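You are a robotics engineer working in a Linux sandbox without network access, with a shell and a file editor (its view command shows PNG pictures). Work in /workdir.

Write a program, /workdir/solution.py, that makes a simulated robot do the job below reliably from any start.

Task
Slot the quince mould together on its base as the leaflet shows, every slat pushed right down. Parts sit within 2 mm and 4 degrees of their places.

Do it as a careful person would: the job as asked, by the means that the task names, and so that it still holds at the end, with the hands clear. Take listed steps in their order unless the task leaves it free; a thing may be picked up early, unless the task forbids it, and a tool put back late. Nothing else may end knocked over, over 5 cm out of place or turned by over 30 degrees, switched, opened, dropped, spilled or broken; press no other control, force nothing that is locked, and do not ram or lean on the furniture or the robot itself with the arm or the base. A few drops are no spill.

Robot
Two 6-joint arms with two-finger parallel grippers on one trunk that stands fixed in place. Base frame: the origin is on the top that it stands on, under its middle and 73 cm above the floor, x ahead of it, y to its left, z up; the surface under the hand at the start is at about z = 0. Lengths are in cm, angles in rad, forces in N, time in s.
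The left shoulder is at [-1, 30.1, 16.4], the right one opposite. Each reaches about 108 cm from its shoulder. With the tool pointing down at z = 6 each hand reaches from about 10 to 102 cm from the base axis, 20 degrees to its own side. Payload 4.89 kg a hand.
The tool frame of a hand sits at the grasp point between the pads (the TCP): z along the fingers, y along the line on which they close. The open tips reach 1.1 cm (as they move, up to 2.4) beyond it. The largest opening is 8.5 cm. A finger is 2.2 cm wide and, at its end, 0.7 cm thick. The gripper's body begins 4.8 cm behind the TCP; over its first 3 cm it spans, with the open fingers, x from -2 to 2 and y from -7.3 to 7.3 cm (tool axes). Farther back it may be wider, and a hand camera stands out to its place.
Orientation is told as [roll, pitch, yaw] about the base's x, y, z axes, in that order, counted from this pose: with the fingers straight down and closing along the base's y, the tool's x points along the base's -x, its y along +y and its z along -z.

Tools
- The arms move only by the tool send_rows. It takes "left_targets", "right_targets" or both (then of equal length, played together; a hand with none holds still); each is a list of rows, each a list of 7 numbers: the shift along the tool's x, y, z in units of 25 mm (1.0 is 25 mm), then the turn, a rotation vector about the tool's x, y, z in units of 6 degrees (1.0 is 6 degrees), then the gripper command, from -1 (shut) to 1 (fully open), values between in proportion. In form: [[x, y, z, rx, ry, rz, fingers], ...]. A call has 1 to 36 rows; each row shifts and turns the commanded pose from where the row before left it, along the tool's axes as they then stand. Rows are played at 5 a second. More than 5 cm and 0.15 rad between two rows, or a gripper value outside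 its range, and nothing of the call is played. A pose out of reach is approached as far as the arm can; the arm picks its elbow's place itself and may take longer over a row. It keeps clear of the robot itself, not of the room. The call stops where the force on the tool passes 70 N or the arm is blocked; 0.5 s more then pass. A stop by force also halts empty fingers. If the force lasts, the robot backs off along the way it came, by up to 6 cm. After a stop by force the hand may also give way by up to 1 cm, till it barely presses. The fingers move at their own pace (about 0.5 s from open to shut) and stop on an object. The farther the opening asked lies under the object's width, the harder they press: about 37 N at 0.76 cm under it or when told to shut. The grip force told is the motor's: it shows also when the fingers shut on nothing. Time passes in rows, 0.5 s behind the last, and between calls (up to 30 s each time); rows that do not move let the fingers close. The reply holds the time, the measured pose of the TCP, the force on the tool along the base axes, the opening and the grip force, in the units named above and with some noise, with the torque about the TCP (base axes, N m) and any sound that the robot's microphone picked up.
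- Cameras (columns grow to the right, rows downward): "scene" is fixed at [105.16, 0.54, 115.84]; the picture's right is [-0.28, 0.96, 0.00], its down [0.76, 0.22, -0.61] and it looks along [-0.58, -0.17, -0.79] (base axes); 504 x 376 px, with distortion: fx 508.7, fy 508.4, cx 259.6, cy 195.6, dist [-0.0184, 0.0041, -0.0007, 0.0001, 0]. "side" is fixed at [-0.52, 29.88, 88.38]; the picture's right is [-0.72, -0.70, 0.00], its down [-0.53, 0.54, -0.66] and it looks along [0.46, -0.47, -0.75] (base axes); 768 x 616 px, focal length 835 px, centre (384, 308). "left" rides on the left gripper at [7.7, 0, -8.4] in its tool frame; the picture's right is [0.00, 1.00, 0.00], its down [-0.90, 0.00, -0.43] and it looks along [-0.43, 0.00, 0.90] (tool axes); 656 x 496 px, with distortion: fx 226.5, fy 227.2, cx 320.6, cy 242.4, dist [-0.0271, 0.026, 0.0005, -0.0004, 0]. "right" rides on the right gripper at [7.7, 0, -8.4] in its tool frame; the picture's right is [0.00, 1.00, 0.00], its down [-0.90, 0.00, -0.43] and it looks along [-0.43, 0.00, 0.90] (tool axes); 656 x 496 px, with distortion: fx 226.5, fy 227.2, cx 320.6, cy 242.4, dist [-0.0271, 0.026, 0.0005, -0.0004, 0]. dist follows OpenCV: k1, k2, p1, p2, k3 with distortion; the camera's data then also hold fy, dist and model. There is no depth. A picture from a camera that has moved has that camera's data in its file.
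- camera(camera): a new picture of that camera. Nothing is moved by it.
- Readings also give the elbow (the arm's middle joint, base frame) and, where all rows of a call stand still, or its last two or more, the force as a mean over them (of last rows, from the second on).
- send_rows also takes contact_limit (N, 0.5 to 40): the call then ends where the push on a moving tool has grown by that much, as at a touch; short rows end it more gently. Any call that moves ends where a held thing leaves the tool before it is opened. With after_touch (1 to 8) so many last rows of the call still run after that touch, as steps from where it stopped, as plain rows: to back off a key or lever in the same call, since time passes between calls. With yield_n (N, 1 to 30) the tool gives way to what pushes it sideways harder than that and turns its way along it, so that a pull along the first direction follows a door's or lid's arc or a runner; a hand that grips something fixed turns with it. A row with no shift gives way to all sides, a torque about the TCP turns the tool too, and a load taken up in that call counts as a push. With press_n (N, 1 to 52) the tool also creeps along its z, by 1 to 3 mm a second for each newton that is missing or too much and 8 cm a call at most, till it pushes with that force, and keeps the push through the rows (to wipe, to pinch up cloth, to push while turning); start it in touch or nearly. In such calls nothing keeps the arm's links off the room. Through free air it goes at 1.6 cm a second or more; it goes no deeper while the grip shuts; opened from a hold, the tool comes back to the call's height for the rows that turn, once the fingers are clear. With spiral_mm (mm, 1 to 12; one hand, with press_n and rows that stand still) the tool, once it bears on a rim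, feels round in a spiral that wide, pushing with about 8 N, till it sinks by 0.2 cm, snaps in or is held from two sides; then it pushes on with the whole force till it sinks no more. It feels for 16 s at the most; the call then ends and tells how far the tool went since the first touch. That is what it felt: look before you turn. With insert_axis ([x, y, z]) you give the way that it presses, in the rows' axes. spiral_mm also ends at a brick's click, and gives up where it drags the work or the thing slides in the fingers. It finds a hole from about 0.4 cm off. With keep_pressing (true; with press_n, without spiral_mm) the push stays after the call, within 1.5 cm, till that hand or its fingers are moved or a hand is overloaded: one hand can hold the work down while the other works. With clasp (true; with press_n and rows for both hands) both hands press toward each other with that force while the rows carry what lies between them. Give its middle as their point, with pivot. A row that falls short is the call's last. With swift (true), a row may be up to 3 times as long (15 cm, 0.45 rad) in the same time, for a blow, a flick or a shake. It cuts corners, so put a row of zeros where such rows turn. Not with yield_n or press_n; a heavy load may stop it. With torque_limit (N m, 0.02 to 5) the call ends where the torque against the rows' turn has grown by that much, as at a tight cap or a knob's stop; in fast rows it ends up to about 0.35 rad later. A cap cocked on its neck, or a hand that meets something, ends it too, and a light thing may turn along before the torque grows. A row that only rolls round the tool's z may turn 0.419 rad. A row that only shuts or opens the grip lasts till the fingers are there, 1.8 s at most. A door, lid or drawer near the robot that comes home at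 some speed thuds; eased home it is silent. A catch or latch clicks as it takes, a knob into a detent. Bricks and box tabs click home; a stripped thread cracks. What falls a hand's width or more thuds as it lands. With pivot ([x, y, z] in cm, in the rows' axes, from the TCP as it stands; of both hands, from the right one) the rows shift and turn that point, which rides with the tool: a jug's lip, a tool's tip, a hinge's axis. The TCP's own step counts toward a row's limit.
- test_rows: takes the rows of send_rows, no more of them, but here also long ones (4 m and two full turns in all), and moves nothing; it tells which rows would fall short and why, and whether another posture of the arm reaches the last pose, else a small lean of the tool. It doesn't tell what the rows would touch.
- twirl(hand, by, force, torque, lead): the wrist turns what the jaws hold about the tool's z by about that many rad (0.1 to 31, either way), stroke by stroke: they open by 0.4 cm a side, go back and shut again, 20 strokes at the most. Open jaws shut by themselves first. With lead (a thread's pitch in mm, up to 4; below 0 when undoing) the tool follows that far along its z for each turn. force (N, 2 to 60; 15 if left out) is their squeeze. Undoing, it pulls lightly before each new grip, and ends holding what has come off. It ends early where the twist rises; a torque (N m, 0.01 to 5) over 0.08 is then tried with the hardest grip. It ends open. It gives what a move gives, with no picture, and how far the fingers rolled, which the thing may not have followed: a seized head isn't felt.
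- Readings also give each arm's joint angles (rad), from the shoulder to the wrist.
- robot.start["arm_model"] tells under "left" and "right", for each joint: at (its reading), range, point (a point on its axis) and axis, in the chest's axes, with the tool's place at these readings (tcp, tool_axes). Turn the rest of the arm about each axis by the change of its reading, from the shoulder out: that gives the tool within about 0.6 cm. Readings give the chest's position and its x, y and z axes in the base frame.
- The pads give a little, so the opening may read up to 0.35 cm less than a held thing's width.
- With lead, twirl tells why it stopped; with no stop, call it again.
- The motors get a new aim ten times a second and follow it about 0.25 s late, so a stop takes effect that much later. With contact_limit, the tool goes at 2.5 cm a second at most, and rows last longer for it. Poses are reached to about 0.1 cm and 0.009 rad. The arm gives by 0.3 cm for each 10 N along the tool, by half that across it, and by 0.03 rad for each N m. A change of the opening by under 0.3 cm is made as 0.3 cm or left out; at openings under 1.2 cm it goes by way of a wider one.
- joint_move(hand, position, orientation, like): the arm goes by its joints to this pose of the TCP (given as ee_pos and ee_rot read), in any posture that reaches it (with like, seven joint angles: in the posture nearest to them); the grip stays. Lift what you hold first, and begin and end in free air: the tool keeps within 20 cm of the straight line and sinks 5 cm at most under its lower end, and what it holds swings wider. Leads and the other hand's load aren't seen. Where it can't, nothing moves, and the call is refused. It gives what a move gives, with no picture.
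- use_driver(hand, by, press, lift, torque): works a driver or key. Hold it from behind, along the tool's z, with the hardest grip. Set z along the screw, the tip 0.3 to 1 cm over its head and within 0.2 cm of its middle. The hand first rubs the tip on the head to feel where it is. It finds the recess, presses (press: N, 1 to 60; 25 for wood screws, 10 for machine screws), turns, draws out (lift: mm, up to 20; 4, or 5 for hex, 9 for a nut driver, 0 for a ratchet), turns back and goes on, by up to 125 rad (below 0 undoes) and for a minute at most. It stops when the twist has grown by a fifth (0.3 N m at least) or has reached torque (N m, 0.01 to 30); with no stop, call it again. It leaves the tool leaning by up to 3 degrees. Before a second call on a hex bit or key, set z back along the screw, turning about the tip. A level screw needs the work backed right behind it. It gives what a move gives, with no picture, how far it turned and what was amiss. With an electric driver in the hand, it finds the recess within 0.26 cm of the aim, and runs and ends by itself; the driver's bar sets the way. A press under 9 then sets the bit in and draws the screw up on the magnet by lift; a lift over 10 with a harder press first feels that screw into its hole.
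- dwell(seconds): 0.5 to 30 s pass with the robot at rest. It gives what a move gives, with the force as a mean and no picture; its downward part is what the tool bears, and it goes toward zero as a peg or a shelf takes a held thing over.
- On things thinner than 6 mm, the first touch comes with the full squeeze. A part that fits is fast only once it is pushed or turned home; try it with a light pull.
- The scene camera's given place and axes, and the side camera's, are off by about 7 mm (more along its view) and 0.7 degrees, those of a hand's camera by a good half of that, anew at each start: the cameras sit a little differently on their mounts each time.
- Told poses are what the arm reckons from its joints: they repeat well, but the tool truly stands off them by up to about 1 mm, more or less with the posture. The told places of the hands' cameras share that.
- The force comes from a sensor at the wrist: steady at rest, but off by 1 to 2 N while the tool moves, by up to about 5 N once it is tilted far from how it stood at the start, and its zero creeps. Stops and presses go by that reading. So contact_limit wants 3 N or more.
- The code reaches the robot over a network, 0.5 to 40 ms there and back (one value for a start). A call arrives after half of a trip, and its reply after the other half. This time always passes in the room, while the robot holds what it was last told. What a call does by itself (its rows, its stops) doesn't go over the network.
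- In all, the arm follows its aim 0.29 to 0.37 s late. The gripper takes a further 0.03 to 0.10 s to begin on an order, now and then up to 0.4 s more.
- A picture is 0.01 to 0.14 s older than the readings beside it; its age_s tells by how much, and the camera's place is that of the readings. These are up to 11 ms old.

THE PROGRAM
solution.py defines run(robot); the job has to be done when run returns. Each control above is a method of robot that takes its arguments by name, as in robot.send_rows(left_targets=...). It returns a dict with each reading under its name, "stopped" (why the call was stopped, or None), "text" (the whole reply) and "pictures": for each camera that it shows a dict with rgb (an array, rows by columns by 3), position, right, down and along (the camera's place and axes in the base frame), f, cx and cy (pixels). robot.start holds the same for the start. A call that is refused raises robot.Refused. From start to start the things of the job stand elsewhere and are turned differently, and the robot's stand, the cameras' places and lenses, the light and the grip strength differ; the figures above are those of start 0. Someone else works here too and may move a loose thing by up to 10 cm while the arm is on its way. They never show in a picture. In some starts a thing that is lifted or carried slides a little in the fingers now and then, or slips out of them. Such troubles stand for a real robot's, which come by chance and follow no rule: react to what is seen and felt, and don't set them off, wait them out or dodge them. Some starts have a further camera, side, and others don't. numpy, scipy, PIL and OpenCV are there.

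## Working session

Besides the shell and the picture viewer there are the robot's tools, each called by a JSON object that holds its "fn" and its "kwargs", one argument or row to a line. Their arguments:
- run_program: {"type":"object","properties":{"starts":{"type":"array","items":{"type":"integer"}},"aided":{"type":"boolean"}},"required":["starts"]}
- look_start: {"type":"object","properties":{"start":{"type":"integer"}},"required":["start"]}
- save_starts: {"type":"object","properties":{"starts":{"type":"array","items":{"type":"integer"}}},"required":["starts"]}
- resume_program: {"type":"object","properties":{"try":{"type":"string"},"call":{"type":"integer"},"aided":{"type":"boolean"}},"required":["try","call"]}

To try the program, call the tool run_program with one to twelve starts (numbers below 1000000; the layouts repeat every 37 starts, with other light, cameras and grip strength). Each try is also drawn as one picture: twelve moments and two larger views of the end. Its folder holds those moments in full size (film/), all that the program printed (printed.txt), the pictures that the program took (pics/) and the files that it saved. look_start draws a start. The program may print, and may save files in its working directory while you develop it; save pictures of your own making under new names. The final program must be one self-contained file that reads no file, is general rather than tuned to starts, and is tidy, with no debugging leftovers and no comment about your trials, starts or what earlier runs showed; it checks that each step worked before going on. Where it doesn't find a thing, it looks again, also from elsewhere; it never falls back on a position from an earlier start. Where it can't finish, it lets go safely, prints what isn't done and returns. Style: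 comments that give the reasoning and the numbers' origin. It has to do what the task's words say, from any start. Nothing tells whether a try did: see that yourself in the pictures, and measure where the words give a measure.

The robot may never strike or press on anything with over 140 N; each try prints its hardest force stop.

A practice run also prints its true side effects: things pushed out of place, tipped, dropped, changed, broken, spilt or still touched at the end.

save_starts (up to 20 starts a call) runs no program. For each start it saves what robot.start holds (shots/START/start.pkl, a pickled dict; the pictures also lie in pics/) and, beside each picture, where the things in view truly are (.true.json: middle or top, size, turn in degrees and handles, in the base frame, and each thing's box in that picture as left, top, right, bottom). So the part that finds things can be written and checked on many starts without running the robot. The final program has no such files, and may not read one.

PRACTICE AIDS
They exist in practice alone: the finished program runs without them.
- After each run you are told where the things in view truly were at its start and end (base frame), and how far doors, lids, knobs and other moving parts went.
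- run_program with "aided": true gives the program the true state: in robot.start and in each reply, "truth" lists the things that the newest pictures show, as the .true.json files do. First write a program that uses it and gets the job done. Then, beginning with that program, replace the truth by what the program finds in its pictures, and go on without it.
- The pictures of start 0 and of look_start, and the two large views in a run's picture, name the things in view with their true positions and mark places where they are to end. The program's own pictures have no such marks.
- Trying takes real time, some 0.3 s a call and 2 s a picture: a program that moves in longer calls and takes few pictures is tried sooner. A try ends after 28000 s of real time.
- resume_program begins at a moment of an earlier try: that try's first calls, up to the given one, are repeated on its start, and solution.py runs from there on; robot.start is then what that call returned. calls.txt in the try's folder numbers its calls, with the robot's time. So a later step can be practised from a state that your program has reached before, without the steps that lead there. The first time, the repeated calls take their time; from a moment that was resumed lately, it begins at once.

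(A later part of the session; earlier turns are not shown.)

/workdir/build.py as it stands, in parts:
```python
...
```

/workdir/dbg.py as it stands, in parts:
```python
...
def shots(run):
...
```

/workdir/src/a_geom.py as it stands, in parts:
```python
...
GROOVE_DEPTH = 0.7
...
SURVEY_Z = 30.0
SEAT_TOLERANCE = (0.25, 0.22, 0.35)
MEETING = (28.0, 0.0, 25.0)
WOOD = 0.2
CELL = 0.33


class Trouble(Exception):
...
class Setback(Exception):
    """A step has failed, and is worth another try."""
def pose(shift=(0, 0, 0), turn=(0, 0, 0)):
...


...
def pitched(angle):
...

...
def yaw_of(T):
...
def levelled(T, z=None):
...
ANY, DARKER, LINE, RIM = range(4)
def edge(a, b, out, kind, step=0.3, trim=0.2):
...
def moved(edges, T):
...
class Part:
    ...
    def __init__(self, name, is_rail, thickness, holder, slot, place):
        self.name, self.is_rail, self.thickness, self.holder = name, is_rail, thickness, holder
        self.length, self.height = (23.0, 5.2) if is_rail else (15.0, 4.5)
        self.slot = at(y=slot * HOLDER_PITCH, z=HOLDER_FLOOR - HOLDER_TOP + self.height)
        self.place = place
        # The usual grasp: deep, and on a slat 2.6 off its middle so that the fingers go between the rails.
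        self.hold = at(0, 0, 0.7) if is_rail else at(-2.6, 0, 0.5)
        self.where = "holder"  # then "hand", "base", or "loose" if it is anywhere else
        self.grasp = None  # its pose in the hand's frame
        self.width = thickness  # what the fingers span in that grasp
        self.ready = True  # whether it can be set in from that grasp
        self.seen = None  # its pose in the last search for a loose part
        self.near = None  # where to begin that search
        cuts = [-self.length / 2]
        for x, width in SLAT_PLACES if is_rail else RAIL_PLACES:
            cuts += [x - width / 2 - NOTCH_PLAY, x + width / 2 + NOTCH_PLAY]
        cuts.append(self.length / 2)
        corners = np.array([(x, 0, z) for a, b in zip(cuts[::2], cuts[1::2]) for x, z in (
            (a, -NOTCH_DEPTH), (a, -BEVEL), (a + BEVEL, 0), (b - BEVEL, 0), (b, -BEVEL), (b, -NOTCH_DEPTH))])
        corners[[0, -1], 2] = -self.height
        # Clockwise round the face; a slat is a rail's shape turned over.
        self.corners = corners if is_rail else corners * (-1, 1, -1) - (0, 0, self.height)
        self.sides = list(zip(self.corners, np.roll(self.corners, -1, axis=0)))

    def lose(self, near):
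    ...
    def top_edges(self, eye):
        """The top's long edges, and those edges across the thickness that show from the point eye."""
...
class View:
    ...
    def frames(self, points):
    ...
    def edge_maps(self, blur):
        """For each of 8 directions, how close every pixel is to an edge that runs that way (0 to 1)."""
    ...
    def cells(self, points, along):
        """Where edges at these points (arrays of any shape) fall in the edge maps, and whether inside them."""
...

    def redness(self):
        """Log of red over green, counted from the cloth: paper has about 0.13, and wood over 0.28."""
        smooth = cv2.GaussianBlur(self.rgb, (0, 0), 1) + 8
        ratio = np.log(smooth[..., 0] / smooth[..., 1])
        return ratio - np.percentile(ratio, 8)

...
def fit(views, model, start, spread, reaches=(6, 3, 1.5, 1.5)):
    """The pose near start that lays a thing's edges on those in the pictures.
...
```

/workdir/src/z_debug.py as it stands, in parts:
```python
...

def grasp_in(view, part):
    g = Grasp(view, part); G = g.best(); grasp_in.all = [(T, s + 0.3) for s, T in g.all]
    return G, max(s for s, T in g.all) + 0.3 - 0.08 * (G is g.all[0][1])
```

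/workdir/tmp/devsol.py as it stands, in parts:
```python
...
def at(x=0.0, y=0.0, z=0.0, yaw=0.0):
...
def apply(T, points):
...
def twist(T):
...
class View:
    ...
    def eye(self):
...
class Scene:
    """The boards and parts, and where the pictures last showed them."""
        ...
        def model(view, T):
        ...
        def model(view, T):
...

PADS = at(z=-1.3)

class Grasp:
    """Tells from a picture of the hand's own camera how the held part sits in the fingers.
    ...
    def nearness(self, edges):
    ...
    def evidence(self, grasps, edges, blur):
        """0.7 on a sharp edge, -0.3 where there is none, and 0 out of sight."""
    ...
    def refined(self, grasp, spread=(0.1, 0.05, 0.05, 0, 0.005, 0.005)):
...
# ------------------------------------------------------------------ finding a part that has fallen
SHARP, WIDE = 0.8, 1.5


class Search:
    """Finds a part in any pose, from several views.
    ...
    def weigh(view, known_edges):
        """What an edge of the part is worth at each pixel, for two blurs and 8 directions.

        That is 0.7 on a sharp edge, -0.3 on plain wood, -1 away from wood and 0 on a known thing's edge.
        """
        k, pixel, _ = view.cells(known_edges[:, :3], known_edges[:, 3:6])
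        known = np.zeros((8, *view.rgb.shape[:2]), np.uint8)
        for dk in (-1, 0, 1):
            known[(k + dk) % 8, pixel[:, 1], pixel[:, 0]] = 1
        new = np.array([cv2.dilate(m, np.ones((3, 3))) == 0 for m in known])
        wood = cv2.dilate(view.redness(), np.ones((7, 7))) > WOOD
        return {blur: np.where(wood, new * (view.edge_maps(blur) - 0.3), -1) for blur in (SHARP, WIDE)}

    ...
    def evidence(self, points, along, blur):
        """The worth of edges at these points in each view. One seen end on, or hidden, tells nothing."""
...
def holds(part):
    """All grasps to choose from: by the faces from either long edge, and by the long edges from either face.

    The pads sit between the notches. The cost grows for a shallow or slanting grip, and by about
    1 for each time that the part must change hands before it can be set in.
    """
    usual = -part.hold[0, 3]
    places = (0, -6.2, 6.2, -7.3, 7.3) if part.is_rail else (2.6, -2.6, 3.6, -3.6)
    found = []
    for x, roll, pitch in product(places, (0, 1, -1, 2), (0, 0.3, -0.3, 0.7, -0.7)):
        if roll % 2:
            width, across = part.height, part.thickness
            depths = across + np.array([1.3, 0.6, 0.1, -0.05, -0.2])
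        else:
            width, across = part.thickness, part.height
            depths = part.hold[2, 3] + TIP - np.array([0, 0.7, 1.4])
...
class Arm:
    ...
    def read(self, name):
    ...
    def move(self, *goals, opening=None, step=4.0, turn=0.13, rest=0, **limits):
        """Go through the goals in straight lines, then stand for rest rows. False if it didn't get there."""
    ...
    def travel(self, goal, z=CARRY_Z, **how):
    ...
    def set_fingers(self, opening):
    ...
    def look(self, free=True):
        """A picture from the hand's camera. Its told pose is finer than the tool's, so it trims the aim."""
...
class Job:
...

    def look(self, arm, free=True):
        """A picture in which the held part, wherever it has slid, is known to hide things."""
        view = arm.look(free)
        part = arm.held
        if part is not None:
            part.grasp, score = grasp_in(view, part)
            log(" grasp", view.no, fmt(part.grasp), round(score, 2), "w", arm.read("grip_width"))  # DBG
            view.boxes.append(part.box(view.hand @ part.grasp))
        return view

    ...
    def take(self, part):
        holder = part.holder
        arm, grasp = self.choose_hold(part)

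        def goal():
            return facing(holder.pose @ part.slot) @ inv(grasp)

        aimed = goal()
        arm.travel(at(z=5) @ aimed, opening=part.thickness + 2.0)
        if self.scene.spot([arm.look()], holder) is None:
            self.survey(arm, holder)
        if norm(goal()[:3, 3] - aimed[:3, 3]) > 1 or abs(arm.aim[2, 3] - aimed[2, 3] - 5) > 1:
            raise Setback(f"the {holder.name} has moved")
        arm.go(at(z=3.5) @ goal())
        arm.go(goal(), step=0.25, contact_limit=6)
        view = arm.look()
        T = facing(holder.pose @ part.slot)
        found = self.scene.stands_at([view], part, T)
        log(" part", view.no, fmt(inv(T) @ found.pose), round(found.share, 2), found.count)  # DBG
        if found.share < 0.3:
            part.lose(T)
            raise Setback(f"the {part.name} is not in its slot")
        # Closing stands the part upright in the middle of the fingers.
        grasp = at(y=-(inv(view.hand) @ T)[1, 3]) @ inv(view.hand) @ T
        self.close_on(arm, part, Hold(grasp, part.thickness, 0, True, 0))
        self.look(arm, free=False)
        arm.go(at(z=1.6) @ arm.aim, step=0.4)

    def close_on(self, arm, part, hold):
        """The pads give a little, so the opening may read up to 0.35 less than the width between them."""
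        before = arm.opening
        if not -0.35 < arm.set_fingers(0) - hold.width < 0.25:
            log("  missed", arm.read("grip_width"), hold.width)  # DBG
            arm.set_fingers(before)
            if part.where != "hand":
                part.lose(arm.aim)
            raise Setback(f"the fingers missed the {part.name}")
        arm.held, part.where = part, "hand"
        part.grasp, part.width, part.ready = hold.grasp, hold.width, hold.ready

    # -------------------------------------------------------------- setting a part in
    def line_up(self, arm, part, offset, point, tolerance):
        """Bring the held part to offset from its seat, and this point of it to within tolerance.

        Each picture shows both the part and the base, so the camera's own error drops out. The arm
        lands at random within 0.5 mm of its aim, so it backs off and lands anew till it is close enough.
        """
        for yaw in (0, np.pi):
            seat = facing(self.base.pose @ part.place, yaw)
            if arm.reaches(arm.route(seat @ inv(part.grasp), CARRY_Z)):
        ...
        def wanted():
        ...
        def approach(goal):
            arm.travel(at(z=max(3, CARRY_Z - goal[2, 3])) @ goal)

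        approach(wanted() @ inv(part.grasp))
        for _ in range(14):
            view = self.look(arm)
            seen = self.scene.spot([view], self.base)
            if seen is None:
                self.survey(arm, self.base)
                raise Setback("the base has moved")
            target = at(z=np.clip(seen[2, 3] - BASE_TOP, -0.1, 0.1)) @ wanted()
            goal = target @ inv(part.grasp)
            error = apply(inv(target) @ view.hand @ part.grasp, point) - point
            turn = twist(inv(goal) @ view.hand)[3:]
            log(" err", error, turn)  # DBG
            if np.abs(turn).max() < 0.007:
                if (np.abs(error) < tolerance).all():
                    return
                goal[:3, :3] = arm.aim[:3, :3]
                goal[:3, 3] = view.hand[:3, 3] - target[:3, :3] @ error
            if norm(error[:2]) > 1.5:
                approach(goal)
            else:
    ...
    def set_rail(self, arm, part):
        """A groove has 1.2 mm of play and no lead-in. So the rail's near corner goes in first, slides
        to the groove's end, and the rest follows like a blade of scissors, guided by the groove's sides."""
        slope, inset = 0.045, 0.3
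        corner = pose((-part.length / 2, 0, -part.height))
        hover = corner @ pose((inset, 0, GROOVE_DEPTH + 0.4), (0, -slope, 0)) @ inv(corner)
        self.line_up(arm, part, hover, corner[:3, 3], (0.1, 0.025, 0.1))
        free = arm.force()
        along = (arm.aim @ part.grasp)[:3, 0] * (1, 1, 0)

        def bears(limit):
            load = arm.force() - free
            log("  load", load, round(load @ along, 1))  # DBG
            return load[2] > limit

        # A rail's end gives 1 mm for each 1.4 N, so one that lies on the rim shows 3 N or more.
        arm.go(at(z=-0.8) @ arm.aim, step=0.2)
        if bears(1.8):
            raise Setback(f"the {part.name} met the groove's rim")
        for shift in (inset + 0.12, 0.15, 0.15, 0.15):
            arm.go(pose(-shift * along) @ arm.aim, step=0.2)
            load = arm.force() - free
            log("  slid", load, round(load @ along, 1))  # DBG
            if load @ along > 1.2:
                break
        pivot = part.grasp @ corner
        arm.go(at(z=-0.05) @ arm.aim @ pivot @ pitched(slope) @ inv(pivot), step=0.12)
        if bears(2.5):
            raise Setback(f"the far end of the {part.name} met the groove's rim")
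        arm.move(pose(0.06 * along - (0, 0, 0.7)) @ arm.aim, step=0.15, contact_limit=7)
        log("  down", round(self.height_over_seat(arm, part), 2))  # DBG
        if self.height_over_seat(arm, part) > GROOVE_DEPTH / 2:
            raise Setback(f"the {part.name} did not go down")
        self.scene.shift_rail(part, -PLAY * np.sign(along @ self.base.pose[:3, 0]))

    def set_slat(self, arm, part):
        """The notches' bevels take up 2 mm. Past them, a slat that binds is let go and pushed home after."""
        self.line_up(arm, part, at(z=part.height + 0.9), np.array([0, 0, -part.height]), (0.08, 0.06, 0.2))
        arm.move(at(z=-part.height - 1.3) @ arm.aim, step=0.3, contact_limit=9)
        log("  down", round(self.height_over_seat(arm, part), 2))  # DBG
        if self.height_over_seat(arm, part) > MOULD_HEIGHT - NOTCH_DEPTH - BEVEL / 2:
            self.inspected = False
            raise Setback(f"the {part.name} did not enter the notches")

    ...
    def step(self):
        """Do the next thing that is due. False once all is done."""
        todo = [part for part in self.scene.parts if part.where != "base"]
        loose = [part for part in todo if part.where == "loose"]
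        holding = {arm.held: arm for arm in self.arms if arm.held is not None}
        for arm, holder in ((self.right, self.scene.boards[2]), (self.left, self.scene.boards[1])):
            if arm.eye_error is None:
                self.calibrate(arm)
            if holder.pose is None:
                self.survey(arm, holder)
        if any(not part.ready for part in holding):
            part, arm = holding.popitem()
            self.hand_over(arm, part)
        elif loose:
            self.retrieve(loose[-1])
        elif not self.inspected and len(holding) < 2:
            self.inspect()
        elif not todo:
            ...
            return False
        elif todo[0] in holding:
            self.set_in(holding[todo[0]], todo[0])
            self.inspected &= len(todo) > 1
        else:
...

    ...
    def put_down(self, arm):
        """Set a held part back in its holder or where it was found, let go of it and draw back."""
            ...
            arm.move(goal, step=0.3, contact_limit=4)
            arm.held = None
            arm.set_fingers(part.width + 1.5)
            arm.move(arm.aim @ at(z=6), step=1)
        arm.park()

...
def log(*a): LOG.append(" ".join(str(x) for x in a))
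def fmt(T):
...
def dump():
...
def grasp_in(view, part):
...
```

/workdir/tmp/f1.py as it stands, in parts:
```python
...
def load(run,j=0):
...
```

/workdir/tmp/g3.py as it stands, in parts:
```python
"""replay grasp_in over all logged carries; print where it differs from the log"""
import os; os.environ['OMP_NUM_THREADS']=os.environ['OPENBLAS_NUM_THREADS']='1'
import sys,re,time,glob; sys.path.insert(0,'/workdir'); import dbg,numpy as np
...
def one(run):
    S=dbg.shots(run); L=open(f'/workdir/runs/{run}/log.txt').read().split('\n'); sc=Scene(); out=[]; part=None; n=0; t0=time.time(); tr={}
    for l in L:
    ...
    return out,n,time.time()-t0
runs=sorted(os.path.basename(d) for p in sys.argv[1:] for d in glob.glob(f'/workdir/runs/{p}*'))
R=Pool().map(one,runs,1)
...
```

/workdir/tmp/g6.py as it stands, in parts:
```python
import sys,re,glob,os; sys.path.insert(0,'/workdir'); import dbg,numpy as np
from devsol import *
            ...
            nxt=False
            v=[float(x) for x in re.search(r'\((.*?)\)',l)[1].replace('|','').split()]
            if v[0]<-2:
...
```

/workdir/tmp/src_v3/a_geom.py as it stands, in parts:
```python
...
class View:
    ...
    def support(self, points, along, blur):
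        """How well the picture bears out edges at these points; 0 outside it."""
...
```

```bash
cd /workdir && cat > tmp/g7.py <<'EOF'
"""score of the kept grasp in each look, against that at the grasp"""
import os; os.environ['OMP_NUM_THREADS']=os.environ['OPENBLAS_NUM_THREADS']='1'
import sys,re,time,glob; sys.path.insert(0,'/workdir'); import dbg,numpy as np,pickle
from devsol import *
from multiprocessing import Pool
def parse(l):
    v=[float(x) for x in re.search(r'\((.*?)\)',l)[1].replace('|','').split()]
    T=np.eye(4); T[:3,3]=v[:3]; T[:3,:3]=Rotation.from_euler('xyz',v[3:],degrees=True).as_matrix(); return T
def parts(v,part,G):
    g=Grasp(v,part); e=g.model(v,v.hand@G); ac=np.abs(e[:,4])>0.5; ev=g.evidence(G[None],e,0.8)[0]+0.3; w=g.nearness(e)
    near=apply(G,e[:,:3])[:,0]<0
    return [(ev[m]@w[m]/w[m].sum() if m.any() else np.nan) for m in (~ac&near,ac&near,ac&~near)]
def one(run):
    S=dbg.shots(run); L=open(f'/workdir/runs/{run}/log.txt').read().split('\n'); out=[]; part=None; kind=''
    for l in L:
        if l.startswith((' part','PICK','MEET')): part=None; kind=l[:5]
        if not l.startswith(' grasp'): continue
        k=int(l.split()[1]); G=parse(l); w=float(l.split()[-1])
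        if w>2 or w<0.3: continue
        if part is None:
            part=Scene().parts[{(0,0):0,(0,1):1,(1,0):3,(1,1):5}[int(abs(G[0,3])>1.5),int(w>0.8)]]; part.grasp=G; c=0; G0=G; out.append([])
        c+=1
        if c>5: continue
        s,part.grasp=Grasp(S[k],part).refined(part.grasp)
        d=twist(inv(G0)@G)
        out[-1].append((run,k,kind,part.is_rail,s+0.3,*parts(S[k],part,part.grasp),norm(d[:3]),np.degrees(d[4])))
    return out
runs=sorted(os.path.basename(d) for p in sys.argv[1:] for d in glob.glob(f'/workdir/runs/{p}*'))
R=sum(Pool().map(one,runs,1),[])
pickle.dump(R,open('/workdir/tmp/g7.pkl','wb'))
EOF
time python3 tmp/g7.py 014 021 023 024; cat > tmp/g8.py <<'EOF'
import pickle,numpy as np
np.set_printoptions(precision=2,suppress=True,linewidth=200)
R=pickle.load(open('/workdir/tmp/g7.pkl','rb'))
for rail in (True,False):
    A=[]
    for c in R:
        if c[0][3]!=rail: continue
        for j,r in enumerate(c):
            slid=r[-2]>0.2 or abs(r[-1])>1
            if slid:
                print('SLID',r[0],r[1],np.array(r[4:]),'ref',np.array(c[0][4:8])); break
            A.append(r[4:8]+tuple(np.subtract(r[4:8],c[0][4:8])))
            if r[6]<0.4 or r[6]-c[0][6]<-0.3: print('  low',r[0],r[1],r[2],j,np.array(r[4:]),'ref',np.array(c[0][4:8]))
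    print('rail' if rail else 'slat',len(A)); print(np.nanpercentile(A,(0,1,5,50),axis=0))
EOF
python3 tmp/g8.py
```

```text
SLID 021_start1 15 [ 0.4   0.55  0.39  0.23  0.37 -0.2 ] ref [0.71 0.87 0.59 0.74]
SLID 021_start6 28 [ 0.53  0.66  0.46  0.32  0.52 -0.1 ] ref [0.84 0.95 0.79 0.76]
SLID 021_start8 75 [0.1  0.15 0.01 0.07 2.63 0.1 ] ref [0.55 0.48 0.6  0.53]
  low 023_start13 16  part 2 [ 0.52  0.67  0.35  0.45  0.03 -0.1 ] ref [0.69 0.76 0.68 0.59]
SLID 023_start9 30 [ 0.29  0.42  0.16  0.33  0.47 -0.  ] ref [0.63 0.81 0.48 0.54]
SLID 024_start37 15 [0.4  0.54 0.32 0.24 0.25 0.1 ] ref [0.61 0.79 0.53 0.54]
SLID 024_start37 22 [0.17 0.36 0.03 0.   0.9  0.1 ] ref [0.76 0.85 0.67 0.54]
SLID 024_start40 22 [ 0.27  0.4   0.09  0.29  1.03 -0.1 ] ref [0.76 0.89 0.64 0.6 ]
SLID 024_start43 17 [ 0.41  0.6   0.3   0.21  0.32 -0.2 ] ref [0.66 0.81 0.64 0.48]
SLID 024_start46 15 [ 0.39  0.56  0.2   0.34  0.37 -0.2 ] ref [0.71 0.75 0.71 0.74]
rail 351
[[ 0.49  0.42  0.35  0.34 -0.27 -0.45 -0.33 -0.32]
 [ 0.52  0.47  0.44  0.4  -0.25 -0.42 -0.19 -0.26]
 [ 0.57  0.59  0.49  0.46 -0.15 -0.3  -0.12 -0.14]
 [ 0.71  0.79  0.66  0.7   0.   -0.01  0.    0.  ]]
  low 014_start5 63 MEET  1 [0.49 0.72 0.28  nan 0.01 0.  ] ref [0.52 0.72 0.55  nan]
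SLID 014_start5 64 [ 0.45  0.67  0.16   nan  1.28 -6.9 ] ref [0.52 0.72 0.55  nan]
SLID 014_start6 37 [ 0.41  0.49  0.    0.69  0.42 -4.8 ] ref [0.76 0.64 1.   0.79]
  low 014_start6 85  part 1 [ 0.69  0.62  0.66  0.93  0.02 -0.  ] ref [0.81 0.75 1.   0.87]
SLID 021_start3 36 [ 0.59  0.63  0.82  0.31  0.09 -1.5 ] ref [0.83 0.74 0.99 0.89]
SLID 021_start3 49 [ 0.75  0.78  0.98  0.49  0.09 -2.1 ] ref [0.85 0.9  0.97 0.71]
SLID 021_start8 96 [ 0.59  0.54  0.86  0.4   0.28 -3.5 ] ref [0.9  0.83 1.   0.96]
  low 023_start10 41  part 4 [ 0.7   0.66  0.54  0.94  0.06 -0.1 ] ref [0.86 0.79 0.99 0.9 ]
SLID 023_start12 49 [ 0.32  0.62  0.01  0.07  0.18 -2.  ] ref [0.76 0.61 1.   0.84]
SLID 023_start15 56 [ 0.75  0.73  0.99  0.63  0.08 -2.1 ] ref [0.89 0.89 1.   0.84]
SLID 023_start16 47 [ 0.58  0.59  0.99  0.15  0.17 -1.9 ] ref [0.72 0.65 0.59 0.94]
SLID 023_start9 36 [ 0.35  0.46  0.42  0.07  0.71 -2.9 ] ref [0.8  0.75 0.84 0.89]
SLID 023_start9 44 [ 0.2   0.44  0.    0.01  1.33 -4.8 ] ref [0.55 0.72 0.73 0.03]
SLID 023_start9 62 [ 0.18  0.4   0.01  0.    1.37 -2.1 ] ref [0.9  0.84 1.   0.96]
SLID 024_start38 56 [ 0.68  0.45  0.88  0.97  0.39 -4.3 ] ref [0.83 0.75 0.95 0.9 ]
SLID 024_start39 48 [ 0.73  0.66  1.    0.89  0.15 -1.5 ] ref [0.78 0.67 1.   0.79]
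SLID 024_start40 121 [ 0.66  0.57  0.96  0.54  0.3  -4.2 ] ref [0.78 0.86 1.   0.47]
SLID 024_start40 127 [ 0.73  0.51  0.91  0.99  0.56 -6.2 ] ref [0.89 0.82 1.   0.96]
SLID 024_start43 46 [ 0.22  0.48  0.    0.    0.72 -3.5 ] ref [0.79 0.83 0.56 0.99]
SLID 024_start46 35 [ 0.58  0.45  0.85  0.94  0.36 -2.1 ] ref [0.79 0.65 0.99 0.89]
SLID 024_start46 62 [ 0.57  0.42  0.66  0.93  0.33 -2.2 ] ref [0.83 0.88 0.79 0.84]
SLID 024_start46 68 [ 0.7   0.62  0.97  0.87  0.12 -1.5 ] ref [0.91 0.83 0.99 0.99]
slat 362
[[ 0.49  0.45  0.28  0.   -0.29 -0.2  -0.46 -0.88]
 [ 0.54  0.5   0.58  0.   -0.2  -0.19 -0.18 -0.7 ]
 [ 0.6   0.56  0.78  0.24 -0.14 -0.15 -0.11 -0.49]
 [ 0.77  0.72  0.99  0.84  0.    0.    0.    0.  ]]
real	0m41.043s
user	1m12.717s
sys	0m6.034s
```

```bash
cd /workdir && for r in 014 021 023 024; do echo $r; grep -h SETBACK runs/$r*/log.txt | sed 's/first\|second\|middle\|side\|thin\|end //g' | sort | uniq -c; done; grep -c "rim" runs/024*/log.txt | grep -v ":0"; cat > tmp/g9.py <<'EOF'
import sys,re; sys.path.insert(0,'/workdir'); import dbg,numpy as np
from devsol import *
run='024_start37'; S=dbg.shots(run); ks=[int(l.split()[1]) for l in open(f'runs/{run}/log.txt') if l.startswith(' grasp')]
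p=Scene().parts[1]
for k in [k for k in ks if k>=22][::9]:
    p.grasp=at(0,0.02,0.65); print(k,fmt(grasp_in(S[k],p)[0]))
EOF
python3 tmp/g9.py
```

```text
014
      2 SETBACK Setback('the   slat did not enter the notches')
      1 SETBACK Setback('the   slat slipped out of the fingers')
      2 SETBACK Setback('the  rail slipped out of the fingers')
      1 SETBACK Setback('the  slat did not enter the notches')
      1 SETBACK Setback('the  slat slipped out of the fingers')
021
      1 SETBACK Setback("the far of the  rail met the groove's rim")
      2 SETBACK Setback('the   rail slipped out of the fingers')
      4 SETBACK Setback('the   slat slipped out of the fingers')
      1 SETBACK Setback('the  rail slipped out of the fingers')
      2 SETBACK Setback('the  slat slipped out of the fingers')
      1 SETBACK Setback('the fingers missed the   slat')
023
     14 SETBACK Setback('the base has moved')
      2 SETBACK Setback('the rail holder has moved')
      8 SETBACK Setback('the slat holder has moved')
024
     15 SETBACK Setback("the   rail met the groove's rim")
      6 SETBACK Setback("the far of the   rail met the groove's rim")
      1 SETBACK Setback('the   rail is not in its place')
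      3 SETBACK Setback('the   rail slipped out of the fingers')
      1 SETBACK Setback('the   slat slipped out of the fingers')
runs/024_start37/log.txt:21
22 (-1.57 0.03 -0.73 | 0.0 4.7 0.0)
31 (-1.46 0.02 -0.88 | 0.0 3.1 0.3)
40 (-1.56 0.02 -0.66 | 0.0 3.9 0.0)
49 (-1.54 0.01 -1.00 | 0.0 1.6 0.3)
58 (-1.62 0.02 -0.77 | 0.0 2.9 0.1)
67 (-1.50 0.02 -0.84 | 0.0 3.5 0.1)
76 (-1.63 0.02 -0.67 | 0.0 3.0 0.1)
```

```bash
cd /workdir && cp src/b_scene.py tmp/b_scene_grid.py
python3 - <<'EOF'
s=open('src/b_scene.py').read()
i=s.index('PADS = at(')
s=s[:i]+'''class InHand:
    """A held part in a picture of that hand's camera, which looks along its top and between the fingers."""

    def __init__(self, view, part):
        self.view, self.part = view, part
        end, side = part.length / 2, part.thickness / 2
        self.beyond = np.vstack([edge((s * (end + 0.2), y, 0), (s * (end + 1.2), y, 0), (0, y / side, 0), ANY)
                                 for s in (-1, 1) for y in (-side, side)])

    def in_sight(self, T, edges):
        """The edges that are neither between the pads nor behind the gripper's body, whose rim is at x = -2, z = 5.3."""
        points, to_hand = apply(T, edges[:, :3]), inv(self.view.hand)
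        (x, _, z), eye = apply(to_hand, points).T, apply(to_hand, self.view.eye)
        clear = (z - eye[2]) * (-2 - eye[0]) < (x - eye[0]) * (5.3 - eye[2])
        return edges[self.view.frames(points) & clear & (np.abs(x) > 1.5)]

    def model(self, view, T):
        return self.in_sight(T, self.part.top_edges(apply(inv(T), view.eye)))

    def score(self, T, blur):
        """How well the picture bears the pose out, 0 to 1: half by the long edges, half by those across them.

        What is out of sight counts as plain wood does. At a true end, unlike at a shadow's, the long edges stop.
        """
        edges = self.model(self.view, T)
        across = np.abs(edges[:, 4]) > 0.5
        found = self.view.support(moved(edges, T), blur) - PLAIN
        nearness = norm(apply(T, edges[:, :3]) - self.view.eye, axis=1) ** -2
        long = np.average(found[~across], weights=nearness[~across])
        cross = found[across].sum() / max(across.sum(), 2 * self.part.thickness // 0.12)
        going_on = self.view.support(moved(self.in_sight(T, self.beyond), T), blur) - PLAIN
        return PLAIN + (long + cross - going_on.clip(0).sum() / len(self.beyond)) / 2

    def near(self, T):
        """The score and the grasp of the best fit within about 1 mm of T."""
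        T = fit([self.view], self.model, T, (0.1, 0.05, 0.05, 0, 0.005, 0.005), (3, 1.5, 1.5)).pose
        return self.score(T, SHARP), inv(self.view.hand) @ T

    def along(self, T):
        """The same for a part whose place along its length may be up to 3 cm off T. A step is about a pixel."""
        shifts = np.arange(-3, 3, 0.03)
        rough = np.array([self.score(T @ at(x), WIDE) for x in shifts])
        found = []
        for _ in range(4):
            x = shifts[rough.argmax()]
            rough[np.abs(shifts - x) < 0.15] = 0
            found.append(self.near(T @ at(x)))
        self.all = found  # DBG
        return max(found, key=lambda option: option[0])
'''
open('src/b_scene.py','w').write(s)
s=open('src/z_debug.py').read()
s=s[:s.index('def grasp_in')].rstrip()+'\n'
open('src/z_debug.py','w').write(s)
import sys; sys.path.insert(0,'tmp'); from sub import sub
sub('c_find.py','SHARP, WIDE = 0.8, 1.5\n\n\n','')
sub('c_find.py','(view.edge_maps(blur) - 0.3)','(view.edge_maps(blur) - PLAIN)')
sub('a_geom.py','WOOD = 0.2\n','WOOD = 0.2\nSHARP, WIDE = 0.8, 1.5\nPLAIN = 0.3\n')
sub('a_geom.py','SEAT_TOLERANCE =','DITHER = (0, 0, 0.05, -0.05, 0.1, -0.1)\nSEAT_TOLERANCE =')
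sub('a_geom.py','''    def redness(self):''','''    def support(self, edges, blur):
        """How well the picture bears out these edges, which lie within it."""
        k, pixel, _ = self.cells(edges[:, :3], edges[:, 3:6])
        return self.edge_maps(blur)[k, pixel[:, 1], pixel[:, 0]]

    def redness(self):''')
sub('a_geom.py','''        # The usual grasp: deep, and on a slat 2.6 off its middle so that the fingers go between the rails.
        self.hold = at(0, 0, 0.7) if is_rail else at(-2.6, 0, 0.5)''','''        # The usual grasp: deep, and on a slat 2.4 off its middle so that the fingers go between the rails.
        self.hold = at(0, 0, 0.7) if is_rail else at(-2.4, 0, 0.5)''')
sub('a_geom.py','''        self.seen = None  # its pose in the last''','''        self.sure = False  # whether it is known to sit in the fingers as grasp says
        self.score = 0.0  # how well that grasp fitted the picture when it was last known
        self.misses = 0  # failed tries to set it in from that grasp
        self.seen = None  # its pose in the last''')
sub('c_find.py','(2.6, -2.6, 3.6, -3.6)','(usual, -usual, 3.6, -3.6)')
sub('e_task.py','''    def look(self, arm, free=True):
        """A picture in which the held part, wherever it has slid, is known to hide things."""
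        view = arm.look(free)
        part = arm.held
        if part is not None:
            part.grasp, score = grasp_in(view, part)
            log(" grasp", view.no, fmt(part.grasp), round(score, 2), "w", arm.read("grip_width"))  # DBG
''','''    def look(self, arm):
        """A picture, with a check on the held part. Light changes its score by up to 30 %; a slide halves it."""
        view = arm.look()
        part = arm.held
        if part is not None:
            score, part.grasp = InHand(view, part).near(view.hand @ part.grasp)
            part.sure &= score > 0.7 * part.score
            log(" grasp", view.no, fmt(part.grasp), round(score, 2), "w", arm.read("grip_width"))  # DBG
''')
sub('e_task.py','''        self.look(arm, free=False)
''','''        view = arm.look(free=False)
        part.score, part.grasp = InHand(view, part).near(view.hand @ grasp)
        log(" grasp", view.no, fmt(part.grasp), round(part.score, 2), "w", arm.read("grip_width"))  # DBG
        part.sure = True
''')
sub('e_task.py','''        part.grasp, part.width, part.ready = hold.grasp, hold.width, hold.ready
''','''        part.grasp, part.width, part.ready = hold.grasp, hold.width, hold.ready
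        part.sure, part.misses = False, 0
''')
sub('e_task.py','''    def line_up(self, arm, part, offset''','''    def feel_grasp(self, arm, part, seat):
        """Find out how a part that may have slid sits in the fingers.

        The hand's camera sees it edge on, and tells its depth and slope badly. So it is pressed on something
        flat, where 2 N turn it level: a rail on the base beside its groove, a slat aslant across the rails.
        The picture then has to tell only its place along its length.
        """
        if part.is_rail:
            flat = seat @ at(0, 1.3, GROOVE_DEPTH)
        else:
            yaw = yaw_of(seat)
            flat = at(*self.base.pose[:2, 3], seat[2, 3] + part.height, yaw - np.copysign(0.5, yaw))
        goal = flat @ inv(part.grasp)
        arm.travel(at(z=4) @ goal)
        if arm.move(at(z=-1.5) @ goal, step=0.3, contact_limit=9):
            raise Setback(f"the {part.name} met nothing below it")
        view = arm.look(free=False)
        hand = InHand(view, part)  # DBG
        level = levelled(view.hand @ part.grasp, flat[2, 3])
        log("FEEL", part.name, view.no, "was", fmt(part.grasp), "level", fmt(inv(view.hand) @ level), arm.read("wrist_force"))  # DBG
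        part.score, part.grasp = InHand(view, part).along(level)
        hand.along(level); log("  felt", fmt(part.grasp), round(part.score, 2), [(round(G[0, 3], 2), round(s, 2)) for s, G in hand.all])  # DBG
        part.sure = True

    def missed(self, part, how):
        """The setback of a part that did not go in. Its grasp is felt anew before the next try."""
        part.sure, part.misses = False, part.misses + 1
        return Setback(f"the {part.name} {how}")

    def line_up(self, arm, part, offset''')
sub('e_task.py','''                raise Setback("the base has moved")
''','''                raise Setback("the base has moved")
            if not part.sure:
                self.feel_grasp(arm, part, wanted() @ inv(offset))
                approach(wanted() @ inv(part.grasp))
                continue
''')
sub('e_task.py','''pose((inset, 0, GROOVE_DEPTH + 0.4), (0, -slope, 0))''','''pose((inset, DITHER[part.misses], GROOVE_DEPTH + 0.4), (0, -slope, 0))''')
sub('e_task.py','''raise Setback(f"the {part.name} met the groove's rim")''','''raise self.missed(part, "met the groove's rim")''')
sub('e_task.py','''raise Setback(f"the far end of the {part.name} met the groove's rim")''','''raise self.missed(part, "met the groove's rim with its far end")''')
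sub('e_task.py','''raise Setback(f"the {part.name} did not go down")''','''raise self.missed(part, "did not go down")''')
sub('e_task.py','''raise Setback(f"the {part.name} did not enter the notches")''','''raise self.missed(part, "did not enter the notches")''')
sub('e_task.py','''        elif todo[0] in holding:
''','''        elif todo[0] in holding and todo[0].misses == len(DITHER):
            self.put_down(holding[todo[0]])
        elif todo[0] in holding:
''')
sub('e_task.py','''            arm.held = None
            arm.set_fingers(part.width + 1.5)''','''            arm.held = None
            part.lose(goal)
            arm.set_fingers(part.width + 1.5)''')
EOF
python3 build.py && cat > tmp/g10.py <<'EOF'
import sys,time; sys.path.insert(0,'/workdir'); import dbg,numpy as np
from devsol import *
def G(x,y,z,p): return at(x,y,z)@pitched(np.radians(p))
for run,k,pi,g in (('024_start37',22,1,G(0,.03,-.75,4.4)),('024_start40',22,1,G(0,.04,.23,0)),('024_start39',40,3,G(-1.5,.05,.4,0)),('024_start43',46,3,G(-2,.05,0.1,-9)),('024_start37',14,0,G(1,.03,.7,0))):
    v=dbg.shots(run)[k]; h=InHand(v,Scene().parts[pi]); t=time.time(); s,G_=h.along(v.hand@g)
    print(run,k,fmt(G_),round(s,2),[(round(G[0,3],2),round(s,2)) for s,G in h.all],round(time.time()-t,2))
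EOF
python3 tmp/g10.py
```

```text
024_start37 22 (-1.61 0.04 -0.65 | 0.0 4.8 0.1) 0.67 [(np.float64(-1.61), np.float64(0.67)), (np.float64(-1.84), np.float64(0.53)), (np.float64(-1.32), np.float64(0.54)), (np.float64(-1.99), np.float64(0.54))] 0.54
024_start40 22 (-0.51 0.04 0.22 | -0.0 -0.2 0.0) 0.62 [(np.float64(-0.51), np.float64(0.62)), (np.float64(-1.18), np.float64(0.36)), (np.float64(-1.6), np.float64(0.42)), (np.float64(-0.67), np.float64(0.44))] 0.52
024_start39 40 (-2.60 0.06 0.39 | -0.0 0.0 -0.2) 0.75 [(np.float64(-2.6), np.float64(0.75)), (np.float64(-2.73), np.float64(0.61)), (np.float64(-2.51), np.float64(0.52)), (np.float64(-3.0), np.float64(0.39))] 0.3
024_start43 46 (-2.90 0.04 -0.03 | 0.0 -9.0 -0.0) 0.57 [(np.float64(-2.9), np.float64(0.57)), (np.float64(-2.37), np.float64(0.43)), (np.float64(-2.28), np.float64(0.48)), (np.float64(-2.54), np.float64(0.5))] 0.3
024_start37 14 (-0.03 0.02 0.66 | 0.0 0.0 0.2) 0.6 [(np.float64(-0.03), np.float64(0.6)), (np.float64(-0.66), np.float64(0.41)), (np.float64(-0.26), np.float64(0.4)), (np.float64(0.42), np.float64(0.38))] 0.52
```

{"fn": "run_program", "kwargs": {
  "starts": [37,40,43,46,6,9],
  "aided": true
}}

```text
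start 37: the program ran to its end; ended at 327 s after 217 calls; force stops 0; side effects: none; picture: runs/025_start37/film.png
truly, at the start (base frame, cm): mould base middle [35.1, -8.9, 1.3], turned -87.0 degrees; side rail middle [32.6, 21.2, 3.4], turned 0.0 degrees; middle rail middle [32.6, 16.4, 3.4], turned 0.0 degrees; side rail middle [32.6, 11.6, 3.4], turned 0.0 degrees; end slat middle [34.3, -29.6, 3.1], turned 0.0 degrees; thin slat middle [34.4, -34.4, 3.1], turned 0.0 degrees; thin slat middle [34.4, -39.2, 3.1], turned 0.0 degrees; end slat middle [34.4, -44.0, 3.1], turned 0.0 degrees; mould leaflet middle [55.5, -10.0, 13.3], turned -90.0 degrees; slat holder middle [34.4, -36.8, 0.9], turned -90.0 degrees; rail holder middle [32.6, 16.4, 0.9], turned -90.0 degrees
truly, at the end (base frame, cm): mould base middle [35.1, -8.9, 1.3], turned -87.0 degrees; side rail middle [40.7, -8.6, 4.5], turned -87.0 degrees; middle rail middle [35.1, -8.8, 4.5], turned -87.0 degrees; side rail middle [29.5, -9.1, 4.5], turned -87.0 degrees; end slat middle [34.6, 0.5, 4.9], turned 3.0 degrees; thin slat middle [35.0, -5.8, 4.9], turned 3.0 degrees; thin slat middle [35.3, -12.0, 4.9], turned 3.0 degrees; end slat middle [35.6, -18.1, 4.9], turned 3.0 degrees; slat holder middle [34.4, -36.8, 0.9], turned -90.0 degrees

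start 40: the program ran to its end; ended at 332 s after 230 calls; force stops 0; side effects: none; picture: runs/025_start40/film.png
truly, at the start (base frame, cm): mould base middle [33.7, -8.5, 1.3], turned 69.0 degrees; side rail middle [37.1, 21.4, 3.4], turned 1.0 degrees; middle rail middle [37.2, 16.6, 3.4], turned 1.0 degrees; side rail middle [37.4, 11.8, 3.4], turned 1.0 degrees; end slat middle [37.1, -28.6, 3.1], turned 3.0 degrees; thin slat middle [37.4, -33.4, 3.1], turned 3.0 degrees; thin slat middle [37.6, -38.1, 3.1], turned 3.0 degrees; end slat middle [37.9, -42.9, 3.1], turned 3.0 degrees; mould leaflet middle [61.3, -8.5, 13.3], turned -89.0 degrees; rail holder middle [37.2, 16.6, 0.9], turned -89.0 degrees; slat holder middle [37.5, -35.7, 0.9], turned -87.0 degrees
truly, at the end (base frame, cm): mould base middle [33.7, -8.6, 1.3], turned 69.0 degrees; side rail middle [28.5, -6.5, 4.5], turned 69.0 degrees; middle rail middle [33.7, -8.6, 4.5], turned 69.0 degrees; side rail middle [38.9, -10.6, 4.5], turned 69.0 degrees; end slat middle [30.3, -17.3, 4.9], turned -21.0 degrees; thin slat middle [32.6, -11.5, 4.9], turned -21.0 degrees; thin slat middle [34.8, -5.7, 4.9], turned -21.0 degrees; end slat middle [37.0, 0.1, 4.9], turned -21.0 degrees; slat holder middle [37.5, -35.8, 0.9], turned -87.0 degrees

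start 43: the program ran to its end; ended at 505 s after 333 calls; force stops 0; side effects: none; picture: runs/025_start43/film.png
truly, at the start (base frame, cm): mould base middle [27.8, -9.1, 1.3], turned -124.0 degrees; side rail middle [32.6, 21.2, 3.4], turned 0.0 degrees; middle rail middle [32.6, 16.4, 3.4], turned 0.0 degrees; side rail middle [32.6, 11.6, 3.4], turned 0.0 degrees; end slat middle [32.7, -29.1, 3.1], turned -1.0 degrees; thin slat middle [32.6, -33.9, 3.1], turned -1.0 degrees; thin slat middle [32.5, -38.7, 3.1], turned -1.0 degrees; end slat middle [32.4, -43.5, 3.1], turned -1.0 degrees; mould leaflet middle [55.5, -20.7, 13.3], turned -89.0 degrees; rail holder middle [32.6, 16.4, 0.9], turned -90.0 degrees; slat holder middle [32.6, -36.3, 0.9], turned -91.0 degrees
truly, at the end (base frame, cm): mould base middle [27.8, -9.1, 1.3], turned -124.0 degrees; side rail middle [23.1, -6.0, 4.5], turned 56.0 degrees; middle rail middle [27.8, -9.2, 4.5], turned 56.0 degrees; side rail middle [32.4, -12.3, 4.5], turned 56.0 degrees; end slat middle [22.5, -16.9, 4.9], turned -34.0 degrees; thin slat middle [26.0, -11.7, 4.9], turned -34.0 degrees; thin slat middle [29.6, -6.6, 4.9], turned -34.0 degrees; end slat middle [33.0, -1.5, 4.9], turned -34.0 degrees; slat holder middle [32.6, -36.3, 0.9], turned -91.0 degrees; mould leaflet middle [55.5, -20.7, 13.3], turned -89.0 degrees

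start 46: the program ran to its end; ended at 349 s after 232 calls; force stops 0; side effects: none; picture: runs/025_start46/film.png
truly, at the start (base frame, cm): mould base middle [37.0, -7.6, 1.3], turned -107.0 degrees; side rail middle [37.6, 21.2, 3.4], turned 0.0 degrees; middle rail middle [37.6, 16.4, 3.4], turned 0.0 degrees; side rail middle [37.6, 11.6, 3.4], turned 0.0 degrees; end slat middle [38.8, -29.9, 3.1], turned 0.0 degrees; thin slat middle [38.8, -34.7, 3.1], turned 0.0 degrees; thin slat middle [38.9, -39.5, 3.1], turned 0.0 degrees; end slat middle [38.9, -44.3, 3.1], turned 0.0 degrees; slat holder middle [38.8, -37.1, 0.9], turned -90.0 degrees; mould leaflet middle [61.4, -10.0, 13.3], turned -91.0 degrees; rail holder middle [37.6, 16.4, 0.9], turned -90.0 degrees
truly, at the end (base frame, cm): mould base middle [37.0, -7.6, 1.3], turned -107.0 degrees; side rail middle [31.6, -6.0, 4.5], turned 73.0 degrees; middle rail middle [37.0, -7.6, 4.5], turned 73.0 degrees; side rail middle [42.3, -9.3, 4.5], turned 73.0 degrees; end slat middle [34.3, -16.6, 4.9], turned -17.0 degrees; thin slat middle [36.1, -10.6, 4.9], turned -17.0 degrees; thin slat middle [37.9, -4.7, 4.9], turned -17.0 degrees; end slat middle [39.7, 1.2, 4.9], turned -17.0 degrees; slat holder middle [38.8, -37.0, 0.9], turned -90.0 degrees

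start 6: the program ran to its end; ended at 339 s after 234 calls; force stops 0; side effects: none; picture: runs/025_start6/film.png
truly, at the start (base frame, cm): mould base middle [27.8, -9.1, 1.3], turned -124.0 degrees; side rail middle [32.6, 21.2, 3.4], turned 0.0 degrees; middle rail middle [32.6, 16.4, 3.4], turned 0.0 degrees; side rail middle [32.6, 11.6, 3.4], turned 0.0 degrees; end slat middle [32.7, -29.1, 3.1], turned -1.0 degrees; thin slat middle [32.6, -33.9, 3.1], turned -1.0 degrees; thin slat middle [32.5, -38.7, 3.1], turned -1.0 degrees; end slat middle [32.4, -43.5, 3.1], turned -1.0 degrees; mould leaflet middle [55.5, -20.7, 13.3], turned -89.0 degrees; slat holder middle [32.6, -36.3, 0.9], turned -91.0 degrees; rail holder middle [32.6, 16.4, 0.9], turned -90.0 degrees
truly, at the end (base frame, cm): mould base middle [27.8, -9.1, 1.3], turned -124.0 degrees; side rail middle [23.1, -6.0, 4.5], turned 56.0 degrees; middle rail middle [27.8, -9.2, 4.5], turned 56.0 degrees; side rail middle [32.4, -12.3, 4.5], turned 56.0 degrees; end slat middle [22.5, -16.8, 4.9], turned -34.0 degrees; thin slat middle [26.0, -11.7, 4.9], turned -34.0 degrees; thin slat middle [29.5, -6.6, 4.9], turned -34.0 degrees; end slat middle [33.0, -1.5, 4.9], turned -34.0 degrees; mould leaflet middle [55.5, -20.7, 13.3], turned -89.0 degrees; slat holder middle [32.6, -36.3, 0.9], turned -91.0 degrees

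start 9: the program ran to its end; ended at 328 s after 226 calls; force stops 1, the hardest at 70 N; side effects: none; picture: runs/025_start9/film.png
truly, at the start (base frame, cm): mould base middle [37.0, -7.6, 1.3], turned -107.0 degrees; side rail middle [37.6, 21.2, 3.4], turned 0.0 degrees; middle rail middle [37.6, 16.4, 3.4], turned 0.0 degrees; side rail middle [37.6, 11.6, 3.4], turned 0.0 degrees; end slat middle [38.8, -29.9, 3.1], turned 0.0 degrees; thin slat middle [38.8, -34.7, 3.1], turned 0.0 degrees; thin slat middle [38.9, -39.5, 3.1], turned 0.0 degrees; end slat middle [38.9, -44.3, 3.1], turned 0.0 degrees; mould leaflet middle [61.4, -10.0, 13.3], turned -91.0 degrees; rail holder middle [37.6, 16.4, 0.9], turned -90.0 degrees; slat holder middle [38.8, -37.1, 0.9], turned -90.0 degrees
truly, at the end (base frame, cm): mould base middle [37.0, -7.6, 1.3], turned -107.0 degrees; side rail middle [31.6, -6.1, 4.5], turned 73.0 degrees; middle rail middle [37.0, -7.7, 4.5], turned 73.0 degrees; side rail middle [42.4, -9.3, 4.5], turned 73.0 degrees; end slat middle [34.3, -16.6, 4.9], turned -17.0 degrees; thin slat middle [36.1, -10.7, 4.9], turned -17.0 degrees; thin slat middle [37.8, -4.7, 4.9], turned -17.0 degrees; end slat middle [39.6, 1.2, 4.9], turned -17.0 degrees; slat holder middle [38.9, -37.1, 0.9], turned -90.0 degrees
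```

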